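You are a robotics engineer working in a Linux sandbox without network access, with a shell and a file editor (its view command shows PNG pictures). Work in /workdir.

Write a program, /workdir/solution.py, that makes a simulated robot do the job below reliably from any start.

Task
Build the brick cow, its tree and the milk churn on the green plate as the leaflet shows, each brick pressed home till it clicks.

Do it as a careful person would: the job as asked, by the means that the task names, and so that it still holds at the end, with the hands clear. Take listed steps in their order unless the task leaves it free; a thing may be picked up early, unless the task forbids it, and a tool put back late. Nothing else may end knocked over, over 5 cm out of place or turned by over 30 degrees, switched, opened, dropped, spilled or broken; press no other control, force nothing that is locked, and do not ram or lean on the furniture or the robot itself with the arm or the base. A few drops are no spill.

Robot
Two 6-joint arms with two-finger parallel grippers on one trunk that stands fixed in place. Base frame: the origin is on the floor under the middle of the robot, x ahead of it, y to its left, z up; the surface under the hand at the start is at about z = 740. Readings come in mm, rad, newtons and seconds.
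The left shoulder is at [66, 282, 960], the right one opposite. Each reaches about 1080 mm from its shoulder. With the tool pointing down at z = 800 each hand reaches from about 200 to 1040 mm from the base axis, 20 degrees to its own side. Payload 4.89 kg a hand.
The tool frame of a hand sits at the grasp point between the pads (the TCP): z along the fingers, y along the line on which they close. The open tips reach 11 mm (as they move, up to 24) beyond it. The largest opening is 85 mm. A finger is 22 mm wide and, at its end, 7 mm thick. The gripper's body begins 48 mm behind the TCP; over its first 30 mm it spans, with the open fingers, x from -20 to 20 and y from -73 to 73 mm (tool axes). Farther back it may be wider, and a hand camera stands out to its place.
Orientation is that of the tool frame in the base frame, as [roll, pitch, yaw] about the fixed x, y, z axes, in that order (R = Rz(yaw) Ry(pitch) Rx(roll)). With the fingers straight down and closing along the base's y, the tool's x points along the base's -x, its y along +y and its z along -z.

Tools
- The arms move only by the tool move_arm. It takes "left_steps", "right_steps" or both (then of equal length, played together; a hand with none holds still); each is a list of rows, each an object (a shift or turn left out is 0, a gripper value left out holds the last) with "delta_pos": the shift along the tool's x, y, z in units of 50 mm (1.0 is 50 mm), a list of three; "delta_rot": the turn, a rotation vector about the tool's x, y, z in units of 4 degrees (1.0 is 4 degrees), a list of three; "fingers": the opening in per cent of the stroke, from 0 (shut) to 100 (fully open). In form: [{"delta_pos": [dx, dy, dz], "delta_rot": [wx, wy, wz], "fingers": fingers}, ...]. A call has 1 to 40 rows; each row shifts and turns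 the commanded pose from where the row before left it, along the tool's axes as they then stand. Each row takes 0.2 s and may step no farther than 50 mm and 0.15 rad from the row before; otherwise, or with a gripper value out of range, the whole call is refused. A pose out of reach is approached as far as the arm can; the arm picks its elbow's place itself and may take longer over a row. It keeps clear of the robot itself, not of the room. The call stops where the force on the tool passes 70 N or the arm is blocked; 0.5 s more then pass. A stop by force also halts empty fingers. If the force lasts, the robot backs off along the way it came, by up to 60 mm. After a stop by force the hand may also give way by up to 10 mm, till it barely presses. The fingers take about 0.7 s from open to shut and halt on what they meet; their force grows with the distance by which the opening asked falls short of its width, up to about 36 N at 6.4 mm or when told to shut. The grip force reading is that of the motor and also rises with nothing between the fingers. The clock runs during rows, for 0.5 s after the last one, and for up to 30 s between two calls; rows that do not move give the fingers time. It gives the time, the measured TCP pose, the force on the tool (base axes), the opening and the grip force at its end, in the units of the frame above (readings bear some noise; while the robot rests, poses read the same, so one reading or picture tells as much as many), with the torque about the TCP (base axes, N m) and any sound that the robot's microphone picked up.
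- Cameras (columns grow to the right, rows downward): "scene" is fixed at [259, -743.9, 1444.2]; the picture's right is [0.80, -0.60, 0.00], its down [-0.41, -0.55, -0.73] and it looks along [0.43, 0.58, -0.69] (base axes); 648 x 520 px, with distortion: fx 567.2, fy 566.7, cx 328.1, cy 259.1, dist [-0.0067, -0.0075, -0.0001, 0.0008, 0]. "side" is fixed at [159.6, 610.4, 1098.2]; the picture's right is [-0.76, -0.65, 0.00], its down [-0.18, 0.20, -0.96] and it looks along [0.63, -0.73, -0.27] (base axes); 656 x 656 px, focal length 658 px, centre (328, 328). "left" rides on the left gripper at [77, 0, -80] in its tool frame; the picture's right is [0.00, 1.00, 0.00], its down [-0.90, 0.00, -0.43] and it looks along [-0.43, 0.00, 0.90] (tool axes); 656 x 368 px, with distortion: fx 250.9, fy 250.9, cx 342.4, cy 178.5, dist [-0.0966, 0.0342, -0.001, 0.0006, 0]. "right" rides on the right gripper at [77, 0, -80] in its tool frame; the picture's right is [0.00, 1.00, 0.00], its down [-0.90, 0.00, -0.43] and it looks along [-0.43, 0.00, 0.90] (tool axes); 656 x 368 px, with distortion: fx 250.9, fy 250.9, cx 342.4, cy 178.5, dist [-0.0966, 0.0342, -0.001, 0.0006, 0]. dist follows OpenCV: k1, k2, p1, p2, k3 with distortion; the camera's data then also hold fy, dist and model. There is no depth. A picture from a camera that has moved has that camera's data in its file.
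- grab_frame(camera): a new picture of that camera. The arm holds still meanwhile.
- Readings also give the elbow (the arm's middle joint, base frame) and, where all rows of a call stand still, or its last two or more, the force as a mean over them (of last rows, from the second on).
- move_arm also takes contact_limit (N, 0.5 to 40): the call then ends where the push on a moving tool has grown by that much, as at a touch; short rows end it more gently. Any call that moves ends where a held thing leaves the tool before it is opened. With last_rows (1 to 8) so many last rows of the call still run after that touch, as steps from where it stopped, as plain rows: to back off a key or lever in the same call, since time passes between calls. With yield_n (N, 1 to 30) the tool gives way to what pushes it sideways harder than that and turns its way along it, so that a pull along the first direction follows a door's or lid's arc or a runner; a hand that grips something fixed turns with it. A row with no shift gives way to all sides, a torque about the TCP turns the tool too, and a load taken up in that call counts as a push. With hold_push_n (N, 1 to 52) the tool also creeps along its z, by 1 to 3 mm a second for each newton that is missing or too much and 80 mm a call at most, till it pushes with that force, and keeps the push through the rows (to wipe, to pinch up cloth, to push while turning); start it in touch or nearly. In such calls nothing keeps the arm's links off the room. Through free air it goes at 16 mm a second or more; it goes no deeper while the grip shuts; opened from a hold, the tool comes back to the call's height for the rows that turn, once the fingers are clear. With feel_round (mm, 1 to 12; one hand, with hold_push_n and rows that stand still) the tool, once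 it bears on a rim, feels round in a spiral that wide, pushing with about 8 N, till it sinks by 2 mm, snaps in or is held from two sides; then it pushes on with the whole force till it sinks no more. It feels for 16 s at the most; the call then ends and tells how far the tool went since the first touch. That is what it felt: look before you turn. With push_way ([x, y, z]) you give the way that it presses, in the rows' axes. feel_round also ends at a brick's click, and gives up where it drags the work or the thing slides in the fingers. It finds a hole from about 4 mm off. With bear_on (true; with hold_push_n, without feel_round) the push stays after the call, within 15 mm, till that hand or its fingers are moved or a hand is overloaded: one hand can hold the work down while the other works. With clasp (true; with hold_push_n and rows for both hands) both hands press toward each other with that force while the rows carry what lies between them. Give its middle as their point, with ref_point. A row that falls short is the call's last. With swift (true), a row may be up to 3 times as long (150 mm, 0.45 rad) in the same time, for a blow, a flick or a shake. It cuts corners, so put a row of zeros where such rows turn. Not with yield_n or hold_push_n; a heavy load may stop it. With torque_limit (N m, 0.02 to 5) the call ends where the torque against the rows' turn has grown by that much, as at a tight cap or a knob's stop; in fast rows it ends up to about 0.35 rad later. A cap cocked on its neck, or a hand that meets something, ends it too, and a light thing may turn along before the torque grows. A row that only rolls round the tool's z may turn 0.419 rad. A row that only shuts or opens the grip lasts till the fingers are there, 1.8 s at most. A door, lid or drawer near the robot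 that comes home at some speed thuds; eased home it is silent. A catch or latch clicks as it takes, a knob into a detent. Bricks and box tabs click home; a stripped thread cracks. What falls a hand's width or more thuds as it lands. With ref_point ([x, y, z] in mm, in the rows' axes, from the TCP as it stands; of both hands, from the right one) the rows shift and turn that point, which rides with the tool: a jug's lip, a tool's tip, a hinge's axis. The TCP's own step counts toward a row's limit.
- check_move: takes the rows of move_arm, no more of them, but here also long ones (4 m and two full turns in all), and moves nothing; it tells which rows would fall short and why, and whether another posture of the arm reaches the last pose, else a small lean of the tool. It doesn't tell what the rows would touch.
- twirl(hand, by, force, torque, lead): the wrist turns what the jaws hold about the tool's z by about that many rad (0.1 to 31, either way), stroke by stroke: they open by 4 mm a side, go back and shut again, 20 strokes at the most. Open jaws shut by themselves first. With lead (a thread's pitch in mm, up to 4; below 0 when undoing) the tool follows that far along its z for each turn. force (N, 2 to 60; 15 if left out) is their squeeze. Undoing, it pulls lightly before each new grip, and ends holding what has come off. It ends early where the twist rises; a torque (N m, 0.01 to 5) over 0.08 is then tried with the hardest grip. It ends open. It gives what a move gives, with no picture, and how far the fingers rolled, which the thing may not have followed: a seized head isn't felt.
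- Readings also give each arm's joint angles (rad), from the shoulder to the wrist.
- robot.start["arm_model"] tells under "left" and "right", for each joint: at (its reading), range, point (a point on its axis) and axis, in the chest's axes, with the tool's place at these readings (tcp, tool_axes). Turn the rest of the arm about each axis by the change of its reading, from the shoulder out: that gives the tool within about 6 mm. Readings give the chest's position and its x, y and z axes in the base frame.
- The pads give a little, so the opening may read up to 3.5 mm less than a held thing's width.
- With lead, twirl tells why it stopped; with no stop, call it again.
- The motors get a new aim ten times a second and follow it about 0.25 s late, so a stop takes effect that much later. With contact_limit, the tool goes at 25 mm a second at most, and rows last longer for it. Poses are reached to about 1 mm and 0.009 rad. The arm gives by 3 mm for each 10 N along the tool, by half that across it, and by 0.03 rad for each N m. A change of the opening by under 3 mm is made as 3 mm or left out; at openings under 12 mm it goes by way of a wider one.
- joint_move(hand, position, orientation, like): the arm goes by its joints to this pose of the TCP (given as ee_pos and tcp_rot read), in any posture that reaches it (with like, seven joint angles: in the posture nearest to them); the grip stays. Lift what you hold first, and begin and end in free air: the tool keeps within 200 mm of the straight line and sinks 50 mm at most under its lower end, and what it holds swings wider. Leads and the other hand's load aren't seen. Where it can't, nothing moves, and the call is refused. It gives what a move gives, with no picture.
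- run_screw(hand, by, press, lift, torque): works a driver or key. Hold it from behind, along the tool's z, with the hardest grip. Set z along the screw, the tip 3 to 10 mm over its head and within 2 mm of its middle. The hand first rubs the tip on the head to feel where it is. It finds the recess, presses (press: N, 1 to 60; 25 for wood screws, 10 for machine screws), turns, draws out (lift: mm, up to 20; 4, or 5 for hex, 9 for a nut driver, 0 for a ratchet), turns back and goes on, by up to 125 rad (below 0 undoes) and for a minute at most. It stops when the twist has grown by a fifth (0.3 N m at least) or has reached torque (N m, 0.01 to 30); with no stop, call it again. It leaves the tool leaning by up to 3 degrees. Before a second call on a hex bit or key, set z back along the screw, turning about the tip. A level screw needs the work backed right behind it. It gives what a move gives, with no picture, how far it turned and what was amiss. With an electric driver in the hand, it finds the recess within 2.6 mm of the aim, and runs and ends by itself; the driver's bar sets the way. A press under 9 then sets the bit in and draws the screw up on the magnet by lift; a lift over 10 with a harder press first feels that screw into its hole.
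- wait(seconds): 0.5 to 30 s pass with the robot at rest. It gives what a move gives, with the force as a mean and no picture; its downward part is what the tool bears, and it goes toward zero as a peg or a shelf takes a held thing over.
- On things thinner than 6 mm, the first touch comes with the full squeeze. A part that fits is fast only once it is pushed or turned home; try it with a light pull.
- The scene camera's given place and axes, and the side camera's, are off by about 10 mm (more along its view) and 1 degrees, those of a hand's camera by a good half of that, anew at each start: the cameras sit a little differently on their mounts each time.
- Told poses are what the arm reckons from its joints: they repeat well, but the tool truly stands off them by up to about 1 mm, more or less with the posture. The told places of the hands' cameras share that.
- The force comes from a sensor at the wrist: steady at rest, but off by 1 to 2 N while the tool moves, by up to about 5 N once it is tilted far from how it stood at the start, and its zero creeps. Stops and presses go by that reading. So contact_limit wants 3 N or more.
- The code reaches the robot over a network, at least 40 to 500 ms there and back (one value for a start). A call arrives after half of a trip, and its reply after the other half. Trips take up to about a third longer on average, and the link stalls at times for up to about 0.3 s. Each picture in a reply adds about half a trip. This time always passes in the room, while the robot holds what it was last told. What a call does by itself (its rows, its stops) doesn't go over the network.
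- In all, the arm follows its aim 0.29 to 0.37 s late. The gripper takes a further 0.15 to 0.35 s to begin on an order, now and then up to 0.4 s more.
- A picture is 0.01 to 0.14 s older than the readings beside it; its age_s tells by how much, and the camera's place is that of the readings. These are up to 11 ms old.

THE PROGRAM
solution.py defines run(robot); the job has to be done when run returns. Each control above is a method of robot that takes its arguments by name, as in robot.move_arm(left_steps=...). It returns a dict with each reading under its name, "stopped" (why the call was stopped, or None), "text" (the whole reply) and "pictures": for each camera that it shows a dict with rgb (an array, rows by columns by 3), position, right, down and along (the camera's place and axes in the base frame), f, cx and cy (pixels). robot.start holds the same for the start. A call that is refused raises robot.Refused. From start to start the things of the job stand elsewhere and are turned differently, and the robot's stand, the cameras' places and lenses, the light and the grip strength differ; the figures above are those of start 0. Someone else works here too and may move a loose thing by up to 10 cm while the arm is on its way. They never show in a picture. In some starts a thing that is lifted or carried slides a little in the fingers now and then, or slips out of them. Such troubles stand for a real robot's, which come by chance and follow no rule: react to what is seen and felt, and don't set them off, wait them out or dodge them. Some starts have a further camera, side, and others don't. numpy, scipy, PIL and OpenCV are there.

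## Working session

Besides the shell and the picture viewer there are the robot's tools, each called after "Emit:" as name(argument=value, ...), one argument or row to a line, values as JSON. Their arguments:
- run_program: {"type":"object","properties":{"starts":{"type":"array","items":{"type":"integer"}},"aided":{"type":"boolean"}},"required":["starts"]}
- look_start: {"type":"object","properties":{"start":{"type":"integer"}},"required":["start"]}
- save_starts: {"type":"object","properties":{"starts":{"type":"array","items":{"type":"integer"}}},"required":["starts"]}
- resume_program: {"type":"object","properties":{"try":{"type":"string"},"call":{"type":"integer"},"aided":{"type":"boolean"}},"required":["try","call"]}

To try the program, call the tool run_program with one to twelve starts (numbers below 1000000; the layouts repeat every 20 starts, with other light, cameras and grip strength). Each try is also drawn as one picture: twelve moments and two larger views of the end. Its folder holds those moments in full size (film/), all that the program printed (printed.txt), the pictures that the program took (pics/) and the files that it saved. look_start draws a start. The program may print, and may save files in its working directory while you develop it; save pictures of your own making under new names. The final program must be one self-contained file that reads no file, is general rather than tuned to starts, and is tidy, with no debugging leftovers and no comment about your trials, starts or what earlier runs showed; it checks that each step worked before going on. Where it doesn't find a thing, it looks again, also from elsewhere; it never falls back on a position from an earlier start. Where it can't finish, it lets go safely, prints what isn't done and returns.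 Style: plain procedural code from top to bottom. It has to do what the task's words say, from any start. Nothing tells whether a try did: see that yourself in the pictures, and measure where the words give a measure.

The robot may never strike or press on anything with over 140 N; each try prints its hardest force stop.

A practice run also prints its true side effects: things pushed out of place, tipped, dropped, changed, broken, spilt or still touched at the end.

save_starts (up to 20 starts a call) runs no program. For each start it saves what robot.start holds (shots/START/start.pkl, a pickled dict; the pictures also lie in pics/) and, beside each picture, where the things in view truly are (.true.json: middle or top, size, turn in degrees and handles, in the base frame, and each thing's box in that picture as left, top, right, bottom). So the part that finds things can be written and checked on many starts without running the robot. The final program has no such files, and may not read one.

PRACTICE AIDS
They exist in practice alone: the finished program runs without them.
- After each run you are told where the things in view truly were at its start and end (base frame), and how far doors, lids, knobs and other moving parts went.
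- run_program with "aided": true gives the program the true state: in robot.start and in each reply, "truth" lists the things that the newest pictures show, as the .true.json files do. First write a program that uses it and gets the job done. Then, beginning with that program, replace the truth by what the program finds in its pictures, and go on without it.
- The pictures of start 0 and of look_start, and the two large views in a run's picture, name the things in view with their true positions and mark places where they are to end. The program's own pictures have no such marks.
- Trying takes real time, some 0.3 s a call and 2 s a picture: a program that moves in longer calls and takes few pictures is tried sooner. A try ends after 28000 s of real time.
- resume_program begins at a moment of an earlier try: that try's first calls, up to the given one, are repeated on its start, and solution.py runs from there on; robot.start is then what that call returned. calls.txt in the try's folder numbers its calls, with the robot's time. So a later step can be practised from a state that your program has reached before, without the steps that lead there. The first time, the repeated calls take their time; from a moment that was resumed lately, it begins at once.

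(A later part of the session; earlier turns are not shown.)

```bash
cd /workdir && sed -n 1,520p solution.py
```

```text
"""Builds the brick cow, its tree and the milk churn on the green plate.

The hand cameras survey the table and are calibrated on the plate's studs. Each
brick is then found again from close by, gripped, lined up over its studs and
pressed till it clicks. Lengths are in mm, angles in rad, poses are 4 x 4 matrices.
"""
from itertools import product

import cv2
import numpy as np
from scipy.ndimage import gaussian_filter
from scipy.optimize import least_squares, linear_sum_assignment
from scipy.spatial.transform import Rotation

PITCH, BRICK, THIN = 16.0, 19.2, 6.4
STUD_HEIGHT, STUD_RADIUS, HOLE_RADIUS = 4.5, 4.7, 2.7

# Bright rings by their inner and outer radius and how far out they are compared: a stud's top and a tube on an underside.
STUD_RING, TUBE_RING = (HOLE_RADIUS, np.inf, 4.3), (5.2, 6.6, 8.4)

# Colour, shape, studs along x, studs along y, height. A part's frame is at the middle of its underside.
PLATE = 'green base plate'
KINDS = {
    PLATE: ('green', 'box', 12, 8, THIN),
    'black 2x2': ('black', 'box', 2, 2, BRICK),
    'white 2x2': ('pale', 'box', 2, 2, BRICK),
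    'white 2x4': ('pale', 'box', 4, 2, BRICK),
    'white 2x6': ('pale', 'box', 6, 2, BRICK),
    'white 2x4 plate': ('pale', 'box', 4, 2, THIN),
    'brown 2x2': ('brown', 'box', 2, 2, BRICK),
    'brown 2x3': ('brown', 'box', 3, 2, BRICK),
    'brown 2x4': ('brown', 'box', 4, 2, BRICK),
    'brown round': ('brown', 'round', 2, 2, BRICK),
    'red 2x3': ('red', 'box', 3, 2, BRICK),
    'pink slope': ('pink', 'slope', 2, 2, BRICK),
    'yellow round': ('yellow', 'round', 1, 1, BRICK),
    'grey round': ('pale', 'round', 2, 2, BRICK),
    'lime 4x4 plate': ('lime', 'box', 4, 4, THIN),
    'lime 2x2': ('lime', 'box', 2, 2, BRICK),
}

# The leaflet, in its order: the part, its middle in studs from the plate's corner,
# the height of its underside over the plate in bricks, and its quarter turns.
LEAFLET = [
    ('black 2x2', 1, 2, 0, 0), ('black 2x2', 5, 2, 0, 0),
    ('white 2x2', 1, 2, 1, 0), ('white 2x2', 5, 2, 1, 0),
    ('white 2x6', 3, 2, 2, 0),
    ('brown 2x2', 1, 2, 3, 0), ('white 2x2', 3, 2, 3, 0), ('brown 2x3', 5.5, 2, 3, 0),
    ('red 2x3', 5.5, 2, 4, 0), ('white 2x4 plate', 2, 2, 4, 0),
    ('white 2x4', 6, 2, 5, 0),
    ('brown 2x4', 5, 2, 6, 1), ('pink slope', 7, 2, 6, 0),
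    ('yellow round', 5.5, 0.5, 7, 0), ('yellow round', 5.5, 3.5, 7, 0),
    ('brown round', 10, 6, 0, 0), ('grey round', 11, 1, 0, 0),
    ('brown round', 10, 6, 1, 0),
    ('lime 4x4 plate', 10, 6, 2, 0),
    ('lime 2x2', 10, 6, 7 / 3, 0),
]

SIDE = {'left': 1, 'right': -1}
SHOULDERS = {'left': (60, 420, 960), 'right': (60, -420, 960)}
TABLE_GUESS = 740.0
HOVER, ENTERED = 7.0, 2.3  # heights over the seat: where a press begins, and below which the studs have entered
RUN_IN = 45.0  # how far the hand goes along its fingers to take a fallen part
MOST_RIGHTINGS = 10  # how often fallen parts are taken up within one step of the leaflet
OFFSETS = [(0, 0), (0, 0), (0.8, 0), (-0.8, 0), (0, 0.8), (0, -0.8)]
GRID_X, GRID_Y = np.arange(280.0, 1200, 2), np.arange(-850.0, 850, 2)
CAMERA_MOUNT = np.array([[0, -0.90278, -0.43010, 77], [1, 0, 0, 0], [0, -0.43010, 0.90278, -80], [0, 0, 0, 1]])

# What the program knows as it goes; run() fills it.
state = {}
inv = np.linalg.inv


# ---------------------------------------------------------------- poses and shapes

def frame(position, rotation):
    pose = np.eye(4)
    pose[:3, :3], pose[:3, 3] = rotation.as_matrix(), position
    return pose


def flat(x, y, z, yaw=0.0):
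    c, s = np.cos(yaw), np.sin(yaw)
    return np.array([[c, -s, 0, x], [s, c, 0, y], [0, 0, 1, z], [0, 0, 0, 1]])


def stance(x, y, z, yaw=0.0, tilt=0.0):
    """A tool pose with the fingers down, or tilted towards the yaw's direction, and the camera behind them."""
    return frame((x, y, z), Rotation.from_euler('yz', [np.pi - tilt, yaw]))


def nudge(six):
    return frame(six[:3], Rotation.from_rotvec(six[3:6]))


def six_of(pose):
    return np.r_[pose[:3, 3], Rotation.from_matrix(pose[:3, :3]).as_rotvec()]


def carry(pose, points):
    return points @ pose[:3, :3].T + pose[:3, 3]


def wrap(angle):
    return (angle + np.pi) % (2 * np.pi) - np.pi


def heading(pose):
    return np.arctan2(-pose[0, 1], pose[1, 1])


def half_size(kind):
    return np.array(KINDS[kind][2:4]) * PITCH / 2 - 0.1


def symmetry(kind):
    """The smallest turn that leaves a part looking the same."""
    _, shape, along, across, _ = KINDS[kind]
    return 2 * np.pi if shape == 'slope' else np.pi / 2 if along == across else np.pi


def lattice(along, across):
    return PITCH * np.array([[i - (along - 1) / 2, j - (across - 1) / 2] for i in range(along) for j in range(across)])


def studs_of(kind):
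    cells = lattice(*KINDS[kind][2:4])
    return cells[cells[:, 0] < 0] if KINDS[kind][1] == 'slope' else cells


def outside(kind, xy):
    """How far points of a part's own frame lie outside its footprint; below 0 inside."""
    if KINDS[kind][1] == 'round':
        return np.hypot(xy[..., 0], xy[..., 1]) - half_size(kind)[0]
    over = np.abs(xy[..., :2]) - half_size(kind)
    return np.linalg.norm(np.maximum(over, 0), axis=-1) + np.minimum(over.max(-1), 0)


def circle(count):
    angles = (np.arange(count) + 0.5) * 2 * np.pi / count
    return np.stack([np.cos(angles), np.sin(angles)], 1)


def top_outline(kind):
    """Points round a part's level top, 2 mm apart, and their outward normals."""
    shape, (a, b) = KINDS[kind][1], half_size(kind)
    if shape == 'round':
        normals = circle(int(np.pi * a))
        return a * normals, normals
    front = 0 if shape == 'slope' else a
    edge = [(x, s * b, 0, s) for s in (-1, 1) for x in np.arange(2 - a, front - 1, 2)]
    edge += [(x, y, s, 0) for x, s in ((-a, -1), (front, 1)) for y in np.arange(2 - b, b - 1, 2)]
    return np.array(edge)[:, :2], np.array(edge)[:, 2:]


def box_corners(low, high):
    return np.array([[x, y, z] for x in (low[0], high[0]) for y in (low[1], high[1]) for z in (low[2], high[2])], float)


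def part_corners(kind, pose):
    return carry(pose, box_corners((*-half_size(kind), 0), (*half_size(kind), KINDS[kind][4] + STUD_HEIGHT)))


def hull_points(kind):
    """Points that span a part: the corners or rims of its body, and the rims of its studs."""
    (a, b), shape, height = half_size(kind), KINDS[kind][1], KINDS[kind][4]
    foot = a * circle(20) if shape == 'round' else np.array([[-a, -b], [-a, b], [a, b], [a, -b]])
    top = np.minimum(foot, (0, b)) if shape == 'slope' else foot
    studs = (studs_of(kind)[:, None] + STUD_RADIUS * circle(8)).reshape(-1, 2)
    rings = ((foot, 0), (foot, 4), (top, height), (studs, height + STUD_HEIGHT))
    return np.vstack([np.c_[ring, np.full(len(ring), z)] for ring, z in rings])


def box_skin(low, high, spacing):
    axes = [np.linspace(a, b, 2 + int(abs(b - a) / spacing)) for a, b in zip(low, high)]
    grid = np.stack(np.meshgrid(*axes), -1).reshape(-1, 3)
    return grid[((grid == low) | (grid == high)).any(1)]


def fingertip(opening):
    """How far the fingertips reach beyond the TCP."""
    return np.sqrt(57 ** 2 - (opening / 2 - 6) ** 2) - 32.8


def gripper_boxes(opening):
    """Boxes in the tool frame that hold the pads, the knuckles, the body, the wrist and the camera."""
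    tip, half = fingertip(opening), opening / 2
    boxes = [((-11, s * half, tip - 38), (11, s * (half + 7.5), tip)) for s in (-1, 1)]
    boxes += [((-11, s * half, tip - 38), (11, s * (half + 12), tip - 24)) for s in (-1, 1)]
    boxes += [((-20, s * half, tip - 62), (20, s * (half + 32), tip - 36)) for s in (-1, 1)]
    return boxes + [((-20, -75, -103), (20, 75, -48)), ((-56, -45, -300), (45, 45, -84)), ((38, -22, -116), (97, 22, -84))]


def on_table(pose):
    return pose[2, 3] < state['table'] + 3


def built_parts():
    return [(kind, state['plate'] @ seat) for kind, seat in state['built']]


def missing():
    """The kinds of the parts that are neither built nor known to stand loose."""
    wanted = [kind for kind, *_ in LEAFLET[len(state['built']):]]
    for part in state['loose']:
        wanted.remove(part['kind'])
    return wanted


def obstacles(without=None):
    """All that stands on the table, as kinds and poses."""
    things = [(part['kind'], part['pose']) for part in state['loose'] if part is not without]
    return things + ([] if state['plate'] is None else [(PLATE, state['plate'])] + built_parts())


def hand_skin(opening, held=None):
    """Points all over the gripper, and over the part that it holds, in the tool frame."""
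    opening = round(opening)
    if opening not in state['skins']:
        boxes = gripper_boxes(opening)
        state['skins'][opening] = np.vstack([box_skin(*box, 3 if i < 2 else 8) for i, box in enumerate(boxes)])
    if held is None:
        return state['skins'][opening]
    half, height = half_size(held['kind']), KINDS[held['kind']][4]
    return np.vstack([state['skins'][opening], carry(held['grip'], box_skin((*-half, 0), (*half, height), 7))])


def clearance(pose, skin, things, under=False):
    """The room between these points of the tool and the things or the leaning leaflet.

    Room above a thing counts threefold. Room under it counts only if asked, less what it takes to lift a part off studs."""
    points = carry(pose, skin)
    if points[:, 2].min() < state['table'] + 0.6:
        return 0
    foot = state['foot'][np.searchsorted(GRID_Y[:-1], points[:, 1])]
    room = (foot + 0.55 * (points[:, 2] - state['table']) - points[:, 0]).min() - 6
    for kind, place in things:
        top = place[2, 3] + KINDS[kind][4]
        if np.hypot(*(place - pose)[:2, 3]) < 170 + half_size(kind)[0] and top > pose[2, 3] - 80:
            low = points[points[:, 2] < top + 15]
            if len(low):
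                beside, above = outside(kind, carry(inv(place), low)), 3 * (low[:, 2] - top)
                beside = np.maximum(beside, place[2, 3] - 7 - low[:, 2]) if under else beside
                room = min(room, np.maximum(beside, above).min(), np.maximum(beside + 3.2, above - 3 * STUD_HEIGHT).min())
    return room


# ---------------------------------------------------------------- the arms

def forearm_end(hand, pose):
    """Where the wrist begins for this tool pose, from the shoulder, and which way the arm then points."""
    wrist = pose[:3, 3] - 242.2 * pose[:3, 2] - SHOULDERS[hand]
    azimuth = np.arctan2(wrist[1], wrist[0]) + SIDE[hand] * np.arcsin(134 / max(np.hypot(*wrist[:2]), 134))
    link = np.cross(pose[:3, 2], [-np.sin(azimuth), np.cos(azimuth), 0])
    return wrist - 100 * link / np.linalg.norm(link), azimuth


def arm_span(hand, pose):
    """How far the upper arm and forearm have to stretch for this tool pose, and which way the arm then points."""
    joint, azimuth = forearm_end(hand, pose)
    return np.hypot(joint[0] * np.cos(azimuth) + joint[1] * np.sin(azimuth), joint[2]), azimuth


def wrist_clear(hand, pose):
    """Whether the forearm's end, which hangs low behind a tilted tool, keeps off what is built."""
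    if pose[2, 2] < -0.95:
        return True
    joint = forearm_end(hand, pose)[0] + SHOULDERS[hand]
    return all(place[2, 3] < joint[2] - 80 or np.hypot(*(place[:2, 3] - joint[:2])) > 230 for _, place in built_parts())


def reachable(hand, pose):
    span, azimuth = arm_span(hand, pose)
    return (250 < span < 805 and abs(wrap(heading(pose) - azimuth)) < 2.7
            and SIDE[hand] * pose[1, 3] > -270 and wrist_clear(hand, pose))


def drawn_in(hand, pose):
    """The pose, shifted towards the shoulder as far as the arm's length asks."""
    while arm_span(hand, pose)[0] > 804:
        azimuth = arm_span(hand, pose)[1]
        pose = flat(-3 * np.cos(azimuth), -3 * np.sin(azimuth), 0) @ pose
    return pose


def raised(pose, by):
    return flat(0, 0, by) @ pose


def reading(hand, name):
    return state['reply'][f'{hand}_{name}']


def tool(hand):
    return frame(reading(hand, 'ee_pos'), Rotation.from_euler('xyz', reading(hand, 'tcp_rot')))


def between(hand, start, goal, step=45):
    """Poses along the straight way, one for each row, turning the way round that the wrist allows."""
    yaws = [azimuth + wrap(heading(pose) - azimuth) for pose in (start, goal) for azimuth in [arm_span(hand, pose)[1]]]
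    first, last = (flat(0, 0, 0, -yaw) @ pose for yaw, pose in zip(yaws, (start, goal)))
    lean, shift, turn = six_of(inv(first) @ last)[3:], (goal - start)[:3, 3], yaws[1] - yaws[0]
    count = int(max(np.linalg.norm(shift) / step, np.hypot(turn, np.linalg.norm(lean)) / 0.135)) + 1
    return [flat(*(start[:3, 3] + t * shift), yaws[0] + t * turn)
            @ frame((0, 0, 0), Rotation.from_matrix(first[:3, :3]) * Rotation.from_rotvec(t * lean))
            for t in np.arange(1, count + 1) / count]


def send(hand, rows, **limits):
    """Plays rows, 40 to a call. False if a call was stopped."""
    for first in range(0, len(rows), 40):
        state['reply'] = state['robot'].move_arm(**{hand + '_steps': rows[first:first + 40]}, **limits)
        for sound in state['heard']:
            state['heard'][sound] += str(state['reply'].get('heard')).count(sound)
        if state['reply']['stopped']:
            state['aim'][hand] = tool(hand)
            return False
    return True


def move(hand, *goals, opening=None, pressing=False, step=45, **limits):
    """Goes through the poses in straight lines, resting at each. False if it is stopped or falls short.

    The rows count from the last aim, which a pressing tool lags behind."""
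    rows = []
    for goal in goals:
        poses = [state['aim'][hand]] + between(hand, state['aim'][hand], goal, step)
        rows += [{'delta_pos': (six[:3] / 50).tolist(), 'delta_rot': (np.degrees(six[3:]) / 4).tolist()}
                 for six in (six_of(inv(a) @ b) for a, b in zip(poses, poses[1:]))] + [{}]
        state['aim'][hand] = goal
    if opening is not None:
        rows[0]['fingers'] = min(100.0, opening / 0.851)
    if not send(hand, rows, **limits):
        return False
    if pressing:
        return True
    miss = six_of(inv(goals[-1]) @ tool(hand))
    distance, turn = np.linalg.norm(miss[:3]), np.linalg.norm(miss[3:])
    state['aim'][hand] = goals[-1] @ nudge(miss / 2 if distance < 1.2 and turn < 0.015 else miss)
    return distance < 4 and turn < 0.03


def set_fingers(hand, opening):
    send(hand, [{'fingers': min(100.0, opening / 0.851)}])
    return reading(hand, 'gripper_width')


def holding():
    """Whether the fingers still have the part between them."""
    held = state['held']
    return held is not None and abs(reading(held['hand'], 'gripper_width') - held['width']) < 4


def travel(hand, goal, opening=None):
    """Up, across and down to the goal, as low as all that stands on the table allows."""
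    if hand != state['busy']:
        park()
        state['busy'] = hand
    skin = hand_skin(max(reading(hand, 'gripper_width'), opening or 0), state['held'])
    things = obstacles()
    for _ in range(2):
        start = state['aim'][hand]
        for height in state['table'] + np.arange(70, 330, 15):
            way = [drawn_in(hand, raised(pose, max(0, height - pose[2, 3]))) for pose in (start, goal)]
            farthest = max(between(hand, *way), key=lambda pose: arm_span(hand, pose)[0])
            if arm_span(hand, farthest)[0] > 810:
                way.insert(1, drawn_in(hand, farthest))
            poses = way[:1] + [pose for leg in zip(way, way[1:]) for pose in between(hand, *leg, 20)]
            if all(clearance(pose, skin, things) > 20 and wrist_clear(hand, pose) for pose in poses):
                break
        if way[0][2, 3] > start[2, 3] + 1 and opening is not None:
            move(hand, way.pop(0))
        way = [pose for pose in way if min(abs(pose - end).max() for end in (start, goal)) > 1]
        if move(hand, *way, goal, opening=opening, step=45 if state['held'] is None else 25):
            return True
        if state['held'] is not None and not holding():
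            break
    return False


def park():
    hand = state['busy']
    if hand is not None:
        travel(hand, stance(500, 540 * SIDE[hand], 1000))
    state['busy'] = None


# ---------------------------------------------------------------- pictures

# Log colour against the bare table: red over green, blue over green and brightness, each with its spread.
TINTS = {
    'table': ((0.02, -0.02, -0.15), (0.07, 0.085, 0.45)),
    'pale': ((-0.09, 0.29, -0.15), (0.07, 0.08, 0.45)),
    'black': ((-0.02, 0.20, -1.90), (0.10, 0.14, 0.35)),
    'brown': ((0.43, -0.30, -1.30), (0.12, 0.17, 0.35)),
    'red': ((1.45, 0.07, -1.20), (0.30, 0.20, 0.40)),
    'pink': ((0.35, 0.42, -0.10), (0.14, 0.12, 0.35)),
    'yellow': ((0.32, -1.25, -0.80), (0.13, 0.35, 0.40)),
    'lime': ((-0.33, -1.25, -0.70), (0.10, 0.35, 0.40)),
    'green': ((-1.30, -0.58, -1.20), (0.28, 0.20, 0.45)),
}


def tint_of(rgb):
    logs = np.log(cv2.GaussianBlur(rgb, (0, 0), 1.0) + 12)
    return np.dstack([logs[..., 0] - logs[..., 1], logs[..., 2] - logs[..., 1], logs.mean(-1)])


def look(hand):
    """Takes a picture and keeps with it the pose of the tool and the colour class of each pixel."""
    picture = state['robot'].grab_frame(camera=hand)['pictures'][hand]
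    axes = np.array([picture['right'], picture['down'], picture['along']]).T
    rgb = picture['rgb'].astype(np.float32)
    tint = tint_of(rgb)
    wood = tint[(abs(tint[..., 0] - 0.17) < 0.17) & (abs(tint[..., 1] + 0.42) < 0.25) & (tint[..., 2] > 4)]
    if len(wood) > 3000:
        state['wood'][hand] = np.median(wood[wood[:, 2] >= np.median(wood[:, 2])], axis=0)
    tint -= state['wood'][hand]
    misfit = [(((tint - np.float32(mean)) / np.float32(spread)) ** 2).sum(-1) + 2 * np.log(np.prod(spread))
              for mean, spread in TINTS.values()]
    view = {'hand': hand, 'opening': reading(hand, 'gripper_width'),
            'tool': frame(reading(hand, 'ee_pos'), Rotation.from_matrix(axes @ CAMERA_MOUNT[:3, :3].T)),
            'image': cv2.GaussianBlur(16 * np.sqrt(rgb + 4), (0, 0), 0.6), 'colour': np.uint8(np.argmin(misfit, axis=0)),
            'focal': np.array([picture['f'], picture.get('fy', picture['f'])]),
            'centre': np.array([picture['cx'], picture['cy']]), 'dist': np.array(picture.get('dist', np.zeros(5)))}
    return masked(view)


def camera_of(view):
    return view['tool'] @ state['mount'][view['hand']]


def pixels(view, points):
    """Where points of the camera's own frame fall in the picture."""
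    depth = np.maximum(points[..., 2], 1e-3)
    x, y = np.clip(points[..., 0] / depth, -2, 2), np.clip(points[..., 1] / depth, -2, 2)
    k1, k2, p1, p2, k3 = view['dist']
    r = x * x + y * y
    radial = 1 + r * (k1 + r * (k2 + r * k3))
    bent = [x * radial + 2 * p1 * x * y + p2 * (r + 2 * x * x), y * radial + p1 * (r + 2 * y * y) + 2 * p2 * x * y]
    return np.stack(bent, -1) * view['focal'] + view['centre']


def sample(image, uv):
    uv = uv.astype(np.float32)
    return cv2.remap(image, uv[..., 0], uv[..., 1], cv2.INTER_LINEAR)


def covered(view, bodies):
    """The pixels that these convex bodies cover, each given by its corners."""
    mask = np.zeros(view['colour'].shape, np.uint8)
    for corners in bodies:
        points = carry(inv(camera_of(view)), (corners[:, None] + corners[None]).reshape(-1, 3) / 2)
        if points[:, 2].min() > 0:
            cv2.fillConvexPoly(mask, cv2.convexHull(pixels(view, points).round().astype(np.int32)), 1)
    return mask


def masked(view, parts=()):
    """The view, with all that the gripper and these parts cover marked as unseen."""
    boxes = [carry(view['tool'], box_corners(*box)) for box in gripper_boxes(view['opening'])[:7]]
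    mask = 1 - covered(view, boxes + [part_corners(*part) for part in parts])
    return {**view, 'seen': cv2.erode(mask, np.ones((5, 5), np.uint8), borderValue=0).astype(np.float32)}


def painted(view, colour):
    return (view['colour'] == list(TINTS).index(colour)).astype(np.float32)


def from_above(views, xs, ys, z, layers):
    """Resamples each view on a level grid; gives the mean of layers(view, uv), the nearest views counting most."""
    grid = np.stack(np.meshgrid(xs, ys, [z], indexing='ij'), -1)[:, :, 0]
    total, weights = 0.0, np.zeros(grid.shape[:2], np.float32)
    for view in views:
        camera = camera_of(view)
        steep = (camera[2, 3] - z) / np.linalg.norm(grid - camera[:3, 3], axis=-1)
        if steep.max() > 0.6:
            uv = pixels(view, carry(inv(camera), grid))
            weight = (sample(view['seen'], uv) > 0.99) * np.maximum(steep - 0.55, 0) ** 2
            if weight.any():
                total = total + layers(view, uv) * weight[..., None]
                weights += weight
    return (total / np.maximum(weights, 1e-9)[..., None]).astype(np.float32), weights


# ---------------------------------------------------------------- finding parts

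def ring_layer(view, uv, inner, outer, reach):
    """How much each spot looks like the middle of a bright ring round a dark hole, from -1 to 1."""
    grey, half = sample(view['image'], uv).mean(-1), int(reach)
    radius = np.hypot(*np.mgrid[-half:half + 1, -half:half + 1])
    disc = (radius < reach) / np.float32((radius < reach).sum())
    ring = np.tanh(radius - inner) - np.tanh(radius - outer)
    ring -= (ring * disc).sum()
    ring /= np.sqrt((ring ** 2 * disc).sum())
    variance = cv2.filter2D(grey ** 2, -1, disc) - cv2.filter2D(grey, -1, disc) ** 2
    return (cv2.filter2D(grey, -1, ring * disc) / np.sqrt(np.maximum(variance, 0) + 6))[..., None]


def top_layers(view, uv, colour):
    """The edges' direction as cosine and sine of its double, and 1 or -1 for having the colour or not."""
    image = sample(view['image'], uv)
    gx, gy = np.gradient(image, axis=(0, 1))
    strength = (gx * gx + gy * gy).sum(-1) + 60
    return np.dstack([(gx * gx - gy * gy).sum(-1) / strength, 2 * (gx * gy).sum(-1) / strength,
                      2 * sample(painted(view, colour), uv) - 1])


def filling(views, kind, pose):
    """How many more of the pixels in a part's outline show its colour than the bare table."""
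    return sum(((painted(view, KINDS[kind][0]) - painted(view, 'table')) * view['seen']
                * covered(view, [carry(pose, hull_points(kind))])).sum() for view in views)


def scan(views, kind, places, z, yaws=None):
    """Tries an upright part at each place and yaw. Gives the best one's merit, its share of full evidence and its pose.

    A slope's top looks the same both ways round, so its outline decides that."""
    colour, shape, _, _, height = KINDS[kind]
    reach = np.linalg.norm(half_size(kind))
```

```bash
cd /workdir && sed -n 520,960p solution.py
```

```text
    reach = np.linalg.norm(half_size(kind))
    if yaws is None:
        yaws = np.arange(0, symmetry(kind), 2.5 / reach)
    low = np.floor(places.min(0) - reach - 12)
    xs, ys = (np.arange(a, b + reach + 12) for a, b in zip(low, places.max(0)))
    holes = from_above(views, xs, ys, z + height + STUD_HEIGHT, lambda view, uv: ring_layer(view, uv, *STUD_RING) - 0.25)[0]
    tops = from_above(views, xs, ys, z + height, lambda view, uv: top_layers(view, uv, colour))[0]
    if tops.shape[-1] < 3:
        return 0.0, 0.0, flat(*places[0], z)
    holes, (cosine, sine, dye) = holes.ravel(), tops.reshape(-1, 3).T.copy()
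    studs, (rim, normals) = studs_of(kind), top_outline(kind)
    face = (lattice(*KINDS[kind][2:4])[:, None] + 6 * circle(4)).reshape(-1, 2)
    face = face[outside(kind, face) < -1]
    index = np.round(places - low).astype(int) @ [len(ys), 1]
    best = (-np.inf, None)
    for yaw in yaws:
        turn = flat(0, 0, 0, yaw)[:2, :2].T
        at_studs, at_rim, at_face = (index[:, None] + np.round(points @ turn).astype(int) @ [len(ys), 1]
                                     for points in (studs, rim, face))
        double = 2 * (np.arctan2(normals[:, 1], normals[:, 0]) + yaw)
        score = 2 * holes[at_studs].sum(1) + 0.12 * dye[at_face].sum(1)
        score += 0.08 * (cosine[at_rim] @ np.cos(double) + sine[at_rim] @ np.sin(double) - 0.35 * len(rim))
        if score.max() > best[0]:
            best = (score.max(), flat(*places[score.argmax()], z, yaw))
    score, pose = best
    share = max(score, 0) / (1.5 * len(studs) + 0.12 * len(face) + 0.052 * len(rim))
    if shape == 'slope':
        pose = max(pose, pose @ flat(-PITCH, 0, 0, np.pi), key=lambda way_round: filling(views, kind, way_round))
    return score * share, share, pose


def square_round(xy, span):
    steps = np.arange(-span, span + 1)
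    return np.round(xy[:2]) + np.stack(np.meshgrid(steps, steps), -1).reshape(-1, 2)


def edge_model(kind, pose=np.eye(4)):
    """A part's stud holes and top outline as rows of point, outward normal and 1 for a hole."""
    studs, height = studs_of(kind), KINDS[kind][4]
    ring = circle(8 if kind == PLATE else 16)
    rows = [(*(stud + HOLE_RADIUS * n), height + STUD_HEIGHT, *n, 0, 1) for stud in studs for n in ring]
    rows = np.array(rows + [(*point, height, *n, 0, 0) for point, n in zip(*top_outline(kind))])
    return np.c_[carry(pose, rows[:, :3]), rows[:, 3:6] @ pose[:3, :3].T, rows[:, 6]]


def in_sight(model, eye, parts):
    """Which points of an edge model no body or stud of the parts hides from the eye."""
    free = np.ones(len(model), bool)
    for kind, pose in parts:
        points, height = carry(inv(pose), model[:, :3]), KINDS[kind][4]
        rays = carry(inv(pose), eye) - points
        rays /= np.maximum(rays[:, 2:], 1e-3)
        for level in np.linspace(0, height, 6):
            rise = level - points[:, 2:]
            free &= (rise[:, 0] < 0.5) | (outside(kind, points + rise * rays) > 2)
        for level in height + STUD_HEIGHT * np.array([0.01, 0.5, 1]):
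            rise = level - points[:, 2:]
            gaps = np.linalg.norm((points + rise * rays)[:, None, :2] - studs_of(kind), axis=-1).min(1)
            free &= (rise[:, 0] < 0.01) | (gaps > STUD_RADIUS + 1)
    return free


def find_edges(view, model, pose, reach):
    """Seeks each model point's edge along its normal. Gives the spots, the normals in the picture and the strengths."""
    points, normals, hole = model[:, :3], model[:, 3:6], model[:, 6:] > 0
    uv = pixels(view, carry(pose, points))
    along = pixels(view, carry(pose, points + 0.1 * np.cross([0, 0, 1], normals))) - uv
    across = np.c_[-along[:, 1], along[:, 0]] / np.maximum(np.linalg.norm(along, axis=1, keepdims=True), 1e-9)
    steps = np.arange(-reach - 1, reach + 1.01, 0.5)
    profile = sample(view['image'], uv[:, None] + steps[:, None] * across[:, None])
    slope, steps = profile[:, 2:] - profile[:, :-2], steps[2:-2]
    slope = np.where(hole, slope.sum(-1) / np.sqrt(3), np.linalg.norm(slope, axis=-1))
    before, here, after = slope[:, :-2], slope[:, 1:-1], slope[:, 2:]
    peaks = ((here >= before) & (here > after)) * here
    best = (np.arange(len(uv)), np.argmax(peaks * np.exp(-0.5 * (steps / reach) ** 2), axis=1))
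    offset = steps[best[1]] + 0.25 * (before - after)[best] / np.minimum((before - 2 * here + after)[best], -1e-6)
    seen = sample(view['seen'], uv[None])[0] > 0.99
    return uv + offset[:, None] * across, across, np.where(peaks[best] > 2, peaks[best], 0) * seen, seen


def fit(view, parts, pivot, slack, reaches=(3, 2, 1.5, 1.5), within=np.inf):
    """Moves the parts as one till their edges lie on the picture's, by about the slack of each of the pivot's six axes.

    Gives that move about the pivot, and the share of the visible points that found their edge.
    Two further unknowns take up how much the blur widens holes and outlines."""
    parts = [(kind, inv(pivot) @ pose) for kind, pose in parts]
    start = inv(camera_of(view)) @ pivot
    model = np.vstack([edge_model(*part) for part in parts])
    model = model[np.linalg.norm(model[:, :3], axis=1) < within]
    model = model[in_sight(model, inv(start)[:3, 3], parts)]
    unknowns, widening = np.zeros(8), np.array([model[:, 6], 1 - model[:, 6]])
    if len(model) < 8:
        return unknowns[:6], 0.0
    hold = np.diag(0.5 / np.maximum([*slack, 0.3, 0.3], 1e-7) ** 2)
    for reach in reaches:
        spots, across, strength, seen = find_edges(view, model, start @ nudge(unknowns), reach)
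        for _ in range(3):
            miss, *moved = [((pixels(view, carry(start @ nudge(unknowns + step), model[:, :3])) - spots) * across).sum(1)
                            for step in 1e-4 * np.eye(7, 8, -1)]
            slopes = np.vstack([(np.array(moved) - miss) / 1e-4, widening])
            miss += unknowns[6:] @ widening
            weighted = slopes * np.minimum(strength / 12, 1) / (1 + (4 * miss / reach) ** 2)
            unknowns -= np.linalg.solve(weighted @ slopes.T + hold, weighted @ miss + hold @ unknowns)
    return unknowns[:6], ((strength > 0) & (abs(miss) < 0.8)).sum() / max(seen.sum(), 20)


def colour_layers(view, uv):
    return np.dstack([sample(painted(view, colour), uv) for colour in TINTS])


def colour_map(views):
    """The colour that most views give to each cell of the table's grid; -1 where none sees it."""
    shares, weights = from_above(views, GRID_X, GRID_Y, state['table'] + 12, colour_layers)
    return np.where(weights > 0, shares.argmax(-1), -1)


def patches(mask, least):
    """The cells of each connected patch of the grid that covers at least so many square mm, the largest first."""
    count, labels, stats, _ = cv2.connectedComponentsWithStats(np.uint8(mask))
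    found = [np.nonzero(labels == k) for k in range(1, count) if 4 * stats[k, 4] >= least]
    return sorted((np.c_[GRID_X[i], GRID_Y[j]] for i, j in found), key=len, reverse=True)


def cell_of(xy):
    return np.searchsorted(GRID_X[:-1], xy[..., 0]), np.searchsorted(GRID_Y[:-1], xy[..., 1])


def polygon_round(points):
    return cv2.convexHull(np.int32(cell_of(points)[::-1]).T.copy())


def plate_in(colours):
    """The rough pose of a green patch of the plate's size, or None."""
    for cells in patches(colours == list(TINTS).index('green'), 12000):
        middle, sides, angle = cv2.minAreaRect(np.float32(cells))
        if abs(np.sort(sides)[::-1] - 2 * half_size(PLATE)).max() < 25:
            return flat(*middle, state['table'], np.radians(angle + 90 * (sides[1] > sides[0])))
    return None


def rim_agrees(view, plate):
    """Whether the plate's green ends where this pose says; the studs alone look the same one stud farther on."""
    points, normals = top_outline(PLATE)
    wrong = 0
    for colour, by in (('table', -9), ('green', 9)):
        uv = pixels(view, carry(inv(camera_of(view)) @ plate, np.c_[points + by * normals, np.full(len(points), 5)]))[None]
        wrong += ((sample(painted(view, colour), uv) > 0.5) & (sample(view['seen'], uv) > 0.99)).sum()
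    return wrong < 15


def plate_stays(before, after):
    """Whether two views show the plate's studs in the same places, as far as they show any."""
    xs, ys = (middle + np.arange(-130, 131) for middle in state['plate'][:2, 3])
    level = state['table'] + THIN + STUD_HEIGHT

    def studs(view, uv):
        return ring_layer(view, uv, *STUD_RING) * sample(painted(view, 'green'), uv)[..., None]

    first, second = (from_above([view], xs, ys, level, studs)[0] for view in (before, after))
    both = (first != 0) & (second != 0)
    return both.sum() < 500 or np.corrcoef(first[both], second[both])[0, 1] > 0.55


def leaflet_foot(colours):
    """For each y of the grid, the x at which the leaflet or the wall begins."""
    solid = np.uint8((colours > 0) & (colours != list(TINTS).index('brown')))
    cv2.fillConvexPoly(solid, polygon_round(part_corners(PLATE, state['plate'])), 0)
    solid = cv2.morphologyEx(solid, cv2.MORPH_CLOSE, np.ones((3, 3)))
    cv2.drawContours(solid, cv2.findContours(solid, cv2.RETR_EXTERNAL, cv2.CHAIN_APPROX_SIMPLE)[0], -1, 1, -1)
    foot = np.full(len(GRID_Y), 2 * GRID_X[-1])
    for cells in patches(cv2.morphologyEx(solid, cv2.MORPH_OPEN, np.ones((25, 25)), borderValue=0), 10000):
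        if np.ptp(cells[:, 1]) > 280 and cells[:, 0].mean() > state['plate'][0, 3]:
            np.minimum.at(foot, cell_of(cells)[1], cells[:, 0])
    return cv2.erode(foot[None], np.ones((1, 21)))[0]


def middles(kind, cells):
    """The spots, 1 mm apart, that lie deep enough in a patch to be the middle of such a part."""
    low = cells.min(0) - 6
    mask = np.zeros(np.int32(cells.max(0) - low + 7), np.uint8)
    mask[tuple(np.int32(cells - low).T)] = 1
    mask = cv2.morphologyEx(cv2.dilate(mask, np.ones((3, 3))), cv2.MORPH_CLOSE, np.ones((7, 7)))
    return low + np.argwhere(cv2.distanceTransform(mask, cv2.DIST_L2, 3) > 0.6 * half_size(kind).min())


def beyond(cells, kind, pose):
    """The cells that lie clear of an upright part."""
    return cells[outside(kind, carry(inv(pose), np.c_[cells, np.zeros(len(cells))])) > 6]


def readings_of(views, colour, cells):
    """Splits what is new in a patch into parts. For each, gives the merit and pose of every kind that it could be."""
    found = []
    for part in state['loose']:
        cells = beyond(cells, part['kind'], part['pose'])
    while len(cells) > 30:
        tries = {kind: scan(views, kind, places, state['table']) for kind in KINDS if KINDS[kind][0] == colour
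                 for places in [middles(kind, cells)] if len(places)}
        tries = {kind: (merit, pose) for kind, (merit, share, pose) in tries.items() if share > 0.3}
        if not tries:
            break
        best = max(tries, key=lambda kind: tries[kind][0])
        merit, pose = tries[best]
        found.append({kind: one for kind, one in tries.items()
                      if one[0] > 0.7 * merit and outside(best, (inv(pose) @ one[1])[:2, 3]) < 0})
        cells = beyond(cells, best, pose)
    return found


def has_room(kind, pose):
    """Whether a part that stands like this is clear of the plate and the other parts, and so can't be leaning."""
    points = carry(pose, np.vstack([edge_model(kind)[:, :3], hull_points(kind)]))
    return all(outside(other, carry(inv(place), points)).min() > 3 for other, place in obstacles() if on_table(place))


def still_there(views, part):
    yaws = heading(part['pose']) + np.array([-0.04, 0, 0.04])
    return scan(views, part['kind'], square_round(part['pose'][:2, 3], 2), part['pose'][2, 3], yaws)[1] > 0.45


def take_stock(views):
    """Renews the list of parts that stand upright on the table in the area that the views show well."""
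    views = [masked(view, built_parts()) for view in views]
    colours = colour_map(views)
    shown = cv2.erode(cv2.morphologyEx(np.uint8(colours >= 0), cv2.MORPH_CLOSE, np.ones((61, 61))), np.ones((35, 35))) > 0
    state['loose'] = [part for part in state['loose'] if not shown[cell_of(part['pose'][:2, 3])] or still_there(views, part)]
    found = []
    for index, colour in list(enumerate(TINTS))[1:-1]:
        mask = np.uint8((colours == index) & (GRID_X[:, None] < state['foot']))
        for cells in patches(cv2.morphologyEx(mask, cv2.MORPH_OPEN, np.ones((4, 4))), 120):
            if len(cells) < 2500 and shown[cell_of(cells.mean(0))]:
                found += readings_of(views, colour, cells)
    wanted = missing()
    merits = np.array([[one.get(kind, (0,))[0] for kind in wanted] for one in found]).reshape(len(found), len(wanted))
    for row, column in zip(*linear_sum_assignment(merits, maximize=True)):
        if merits[row, column] > 0 and has_room(wanted[column], found[row][wanted[column]][1]):
            state['loose'].append({'kind': wanted[column], 'pose': found[row][wanted[column]][1]})

# ---------------------------------------------------------------- looking round

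def survey_height():
    return max([state['table'] + 190] + [pose[2, 3] + 80 for _, pose in built_parts()])


def survey(shift=0):
    """Pictures of the whole table in front of the robot, each hand taking its own side."""
    views = []
    columns = [('right', -100), ('right', -350), ('right', -600), ('left', 150), ('left', 400)]
    for number, (hand, y) in enumerate(columns):
        rows = [(470, 0), (590, 0), (710, 0), (830, 0), (830, 0.4)]
        for x, tilt in rows[::-1] if number % 2 else rows:
            if travel(hand, drawn_in(hand, stance(x - abs(shift), y + 2 * shift, survey_height(), 0, tilt))):
                views.append(look(hand))
    return views


def hand_for(xy):
    """The hand that looks at a spot: the one at work, if it gets there easily."""
    hand = state['busy']
    if hand is None or SIDE[hand] * xy[1] < -150 or arm_span(hand, stance(*xy, 800))[0] > 840:
        return 'left' if xy[1] > 0 else 'right'
    return hand


def views_round(xy):
    """Pictures of the table round a spot."""
    hand, views = hand_for(xy), []
    for x, y in xy + np.array([(-70, -80), (40, -80), (150, -80), (150, 80), (40, 80), (-70, 80)]):
        pose = drawn_in(hand, stance(np.clip(x, 430, 880), y, survey_height(), 0, 0.3 * (x > 880)))
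        if clearance(pose, hand_skin(85), []) > 10 and travel(hand, pose, 85):
            views.append(look(hand))
    return views


def views_of(hand, point, sides):
    """Pictures of a point from these sides, each given as the tool's turn from the arm's line, its tilt and the distance."""
    azimuth, views = arm_span(hand, stance(*point[:2], 850))[1], []
    for yaw, tilt, distance in sides:
        pose = stance(0, 0, 0, azimuth + yaw, tilt)
        pose[:3, 3] = point - carry(pose @ CAMERA_MOUNT, np.array([0, -0.2, 1]) * distance)
        poses = (drawn_in(hand, raised(pose, up)) for up in range(0, 200, 10))
        clear = (pose for pose in poses if clearance(pose, hand_skin(85), obstacles()) > 25 and wrist_clear(hand, pose))
        pose = next(clear, None)
        if pose is not None and arm_span(hand, pose)[0] > 200 and travel(hand, pose):
            views.append(look(hand))
    return views


def find_plate():
    """Finds the plate again after it has been moved. Gives the views that show it, or None."""
    for shift in (None, 0):
        views = views_round(state['plate'][:2, 3]) if shift is None else survey(shift)
        rough = plate_in(colour_map(views))
        if rough is not None:
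            yaw = heading(state['plate']) + wrap(2 * (heading(rough) - heading(state['plate']))) / 2
            yaws = yaw + np.radians(np.arange(-4, 4.1))
            state['plate'] = scan(views, PLATE, square_round(rough[:2, 3], 20), state['table'], yaws)[2]
            return views
    return None


def calibrate(hand):
    """Finds how the hand's camera sits from pictures of the plate's studs. Gives the plate's pose, or None."""
    plate = state['plate']
    views = views_of(hand, plate[:3, 3], [(0, 0, 207), (1.1, 0, 177), (1.1, 0.4, 197), (0, 0.4, 177),
                                          (0, -0.3, 197), (-1.1, 0, 177), (-1.1, 0.4, 197)])
    if len(views) < 5:
        return None
    places, yaws = square_round(plate[:2, 3], 18), heading(plate) + np.radians([-3, -1.5, 0, 1.5, 3])
    sightings = [max((scan([view], PLATE, places, plate[2, 3] + dz, yaws) for dz in range(-15, 16, 5)),
                     key=lambda found: found[0])[2] for view in views]
    slack, reaches = (10, 10, 10, 0.1, 0.1, 0.1), (4, 3, 2, 2, 1.5, 1.5)
    for _ in range(2):
        seen = [inv(camera_of(view)) @ pose @ nudge(fit(view, [(PLATE, pose)], pose, slack, reaches)[0])
                for view, pose in zip(views, sightings)]

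        def misses(both):
            return np.concatenate([six_of(inv(plate @ nudge(both[6:])) @ view['tool'] @ CAMERA_MOUNT @ nudge(both) @ pose)
                                   * (1, 1, 0.5, 60, 60, 150) for view, pose in zip(views, seen)])

        best = least_squares(misses, np.zeros(12), loss='soft_l1', f_scale=0.3, x_scale=(1, 1, 1, 0.01, 0.01, 0.01) * 2)
        state['mount'][hand], plate = CAMERA_MOUNT @ nudge(best.x), plate @ nudge(best.x[6:])
        views, sightings = [masked(view) for view in views], [plate] * len(views)
    if (abs(best.fun).reshape(-1, 6).max(1) > 0.9).sum() < 2:
        return plate
    state['mount'][hand] = CAMERA_MOUNT
    return None


def mark_areas(colours):
    """Notes where parts may be put, which is among the others, and where fallen ones are sought: on all the bare table."""
    corners = np.vstack([part_corners(*thing) for thing in obstacles()])
    among = cv2.fillConvexPoly(np.zeros(colours.shape, np.uint8), polygon_round(corners), 1)
    state['work area'] = 2 * cv2.distanceTransform(among, cv2.DIST_L2, 5)
    bare = np.uint8(colours == 0) | cv2.dilate(among, np.ones((31, 31)))
    state['search area'] = cv2.erode(bare, np.ones((25, 25))) * (GRID_X[:, None] < state['foot'] - 8)


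def get_ready():
    """Surveys the table, calibrates both cameras and lists the loose parts. Gives the survey's views, or None."""
    state['busy'] = 'left'
    for shift in (0, 50, -50):
        state['plate'] = None
        views = survey(shift)
        colours = colour_map(views)
        state['plate'] = plate_in(colours)
        if state['plate'] is None:
            continue
        state['foot'] = leaflet_foot(colours)
        plates = [calibrate(hand) for hand in ('left', 'right')]
        if all(plate is not None for plate in plates):
            state['plate'], state['table'] = plates[1], np.mean([plate[2, 3] for plate in plates])
            colours = colour_map([masked(view) for view in views])
            state['foot'] = leaflet_foot(colours)
            take_stock(views)
            mark_areas(colours)
            return views
    return None


# ---------------------------------------------------------------- planning

def seat_of(step):
    """A leaflet step's pose in the plate's frame."""
    _, u, v, level, quarters = step
    return flat((u - 6) * PITCH, (v - 4) * PITCH, THIN + level * BRICK, quarters * np.pi / 2)


def studs_under(kind, seat, built):
    """The studs that a part sits on, in its own frame."""
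    below = [(PLATE, np.eye(4))] + built
    studs = np.vstack([carry(inv(seat) @ pose, np.c_[studs_of(other), np.full(len(studs_of(other)), KINDS[other][4])])
                       for other, pose in below])
    return studs[(abs(studs[:, 2]) < 1) & (outside(kind, studs) < 0)]


def on_its_seat(part):
    """Whether a part is of the kind for the leaflet's next step and stands square over that step's studs."""
    kind, step = part['kind'], LEAFLET[len(state['built'])]
    off, turns = inv(state['plate'] @ seat_of(step)) @ part['pose'], 2 * np.pi / symmetry(kind)
    askew = abs(wrap(turns * heading(off))) / turns * np.linalg.norm(studs_of(kind), axis=1).max()
    return kind == step[0] and off[2, 2] > 0.99 and abs(off[2, 3]) < 8 and np.hypot(*off[:2, 3]) + askew < 2.8


def grasps(kind):
    """The ways to hold a part: a cost, the tool's pose in the part's frame, the frame of the pinch and the width."""
    shape, height, half = KINDS[kind][1], KINDS[kind][4], half_size(kind)
    count = {'box': 4, 'slope': 2, 'round': 24 if half[0] > 10 else 12}[shape]
    ways = []
    for yaw in np.arange(count) * 2 * np.pi / count:
        length, width = 2 * (half if abs(np.cos(yaw)) > 0.5 else half[::-1])
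        offsets = [offset for offset in (0, 8, -8, 24, -24) if offset == 0 or abs(offset) < length / 2 - 14]
        for tilt in np.radians([0, 15, -15, 30, -30]) if width < 70 else []:
            for offset in offsets:
                pinch = flat(0, 0, 0, yaw) @ flat(offset, 0, height / 2)
                lowest = (6.5 if height == BRICK else 1.2) - height / 2
                tip, sine = fingertip(width), np.sin(tilt)
                pose = pinch @ stance((6 - tip) * sine, 0, lowest + tip * np.cos(tilt) + 11 * abs(sine), 0, tilt)
                cost = (tilt / 0.26) ** 2 * (1.5 if height == BRICK else 6) + 1.5 * (width > length)
                ways.append({'cost': cost, 'pose': pose, 'pinch': pinch, 'width': width})
    return ways


def strain(hand, pose):
    """What a working pose costs the arm: more if it has failed repeatedly, infinite if it is out of reach."""
    if not (reachable(hand, pose) and reachable(hand, raised(pose, 35))):
        return np.inf
    span, azimuth = arm_span(hand, pose)
    failures = sum(hand == other and abs((pose - there) * (60, 60, 60, 1)).max() < 7 for other, there in state['failed'])
    return 0.1 * wrap(heading(pose) - azimuth) ** 2 + max(span - 760, 0) / 60 + 2 * max(failures - 1, 0)


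def crowding(pose, width, things):
    """What the lack of room costs a grasp; infinite if the fingers don't fit."""
    room = min(clearance(pose, hand_skin(width + more), things) for more in (0, 7))
    return np.inf if room < 2 else 0.3 * max(7 - room, 0)


def cheapest(options):
    """The best of (cost, plan, poses with the things round them), looking at the room only where it matters."""
    best = None
    for cost, plan, stops in sorted((one for one in options if one[0] < np.inf), key=lambda one: one[0]):
        if best is not None and cost >= best['cost']:
            break
        for pose, things in stops:
            cost += crowding(pose, plan['grasp']['width'], things) if cost < np.inf else 0
        if cost < (np.inf if best is None else best['cost']):
            best = {**plan, 'cost': cost}
    return best


def ways_to_seat(kind, seat, plate, built):
    """Each hand, grasp and turn of the part that can reach the seat, with its cost and the tool's pose there."""
    middle = studs_under(kind, seat, built).mean(0)
    turn = np.pi / 6 if half_size(kind)[0] < 10 else symmetry(kind)
    ways = []
    for grasp in grasps(kind):
        for spin in (flat(0, 0, 0, yaw) for yaw in np.arange(0, 6.28, turn)):
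            off_middle = np.hypot(*((spin @ grasp['pinch'])[:2, 3] - middle[:2]))
            pose = plate @ seat @ spin @ grasp['pose']
            for hand in SIDE if off_middle < 10 else []:
```

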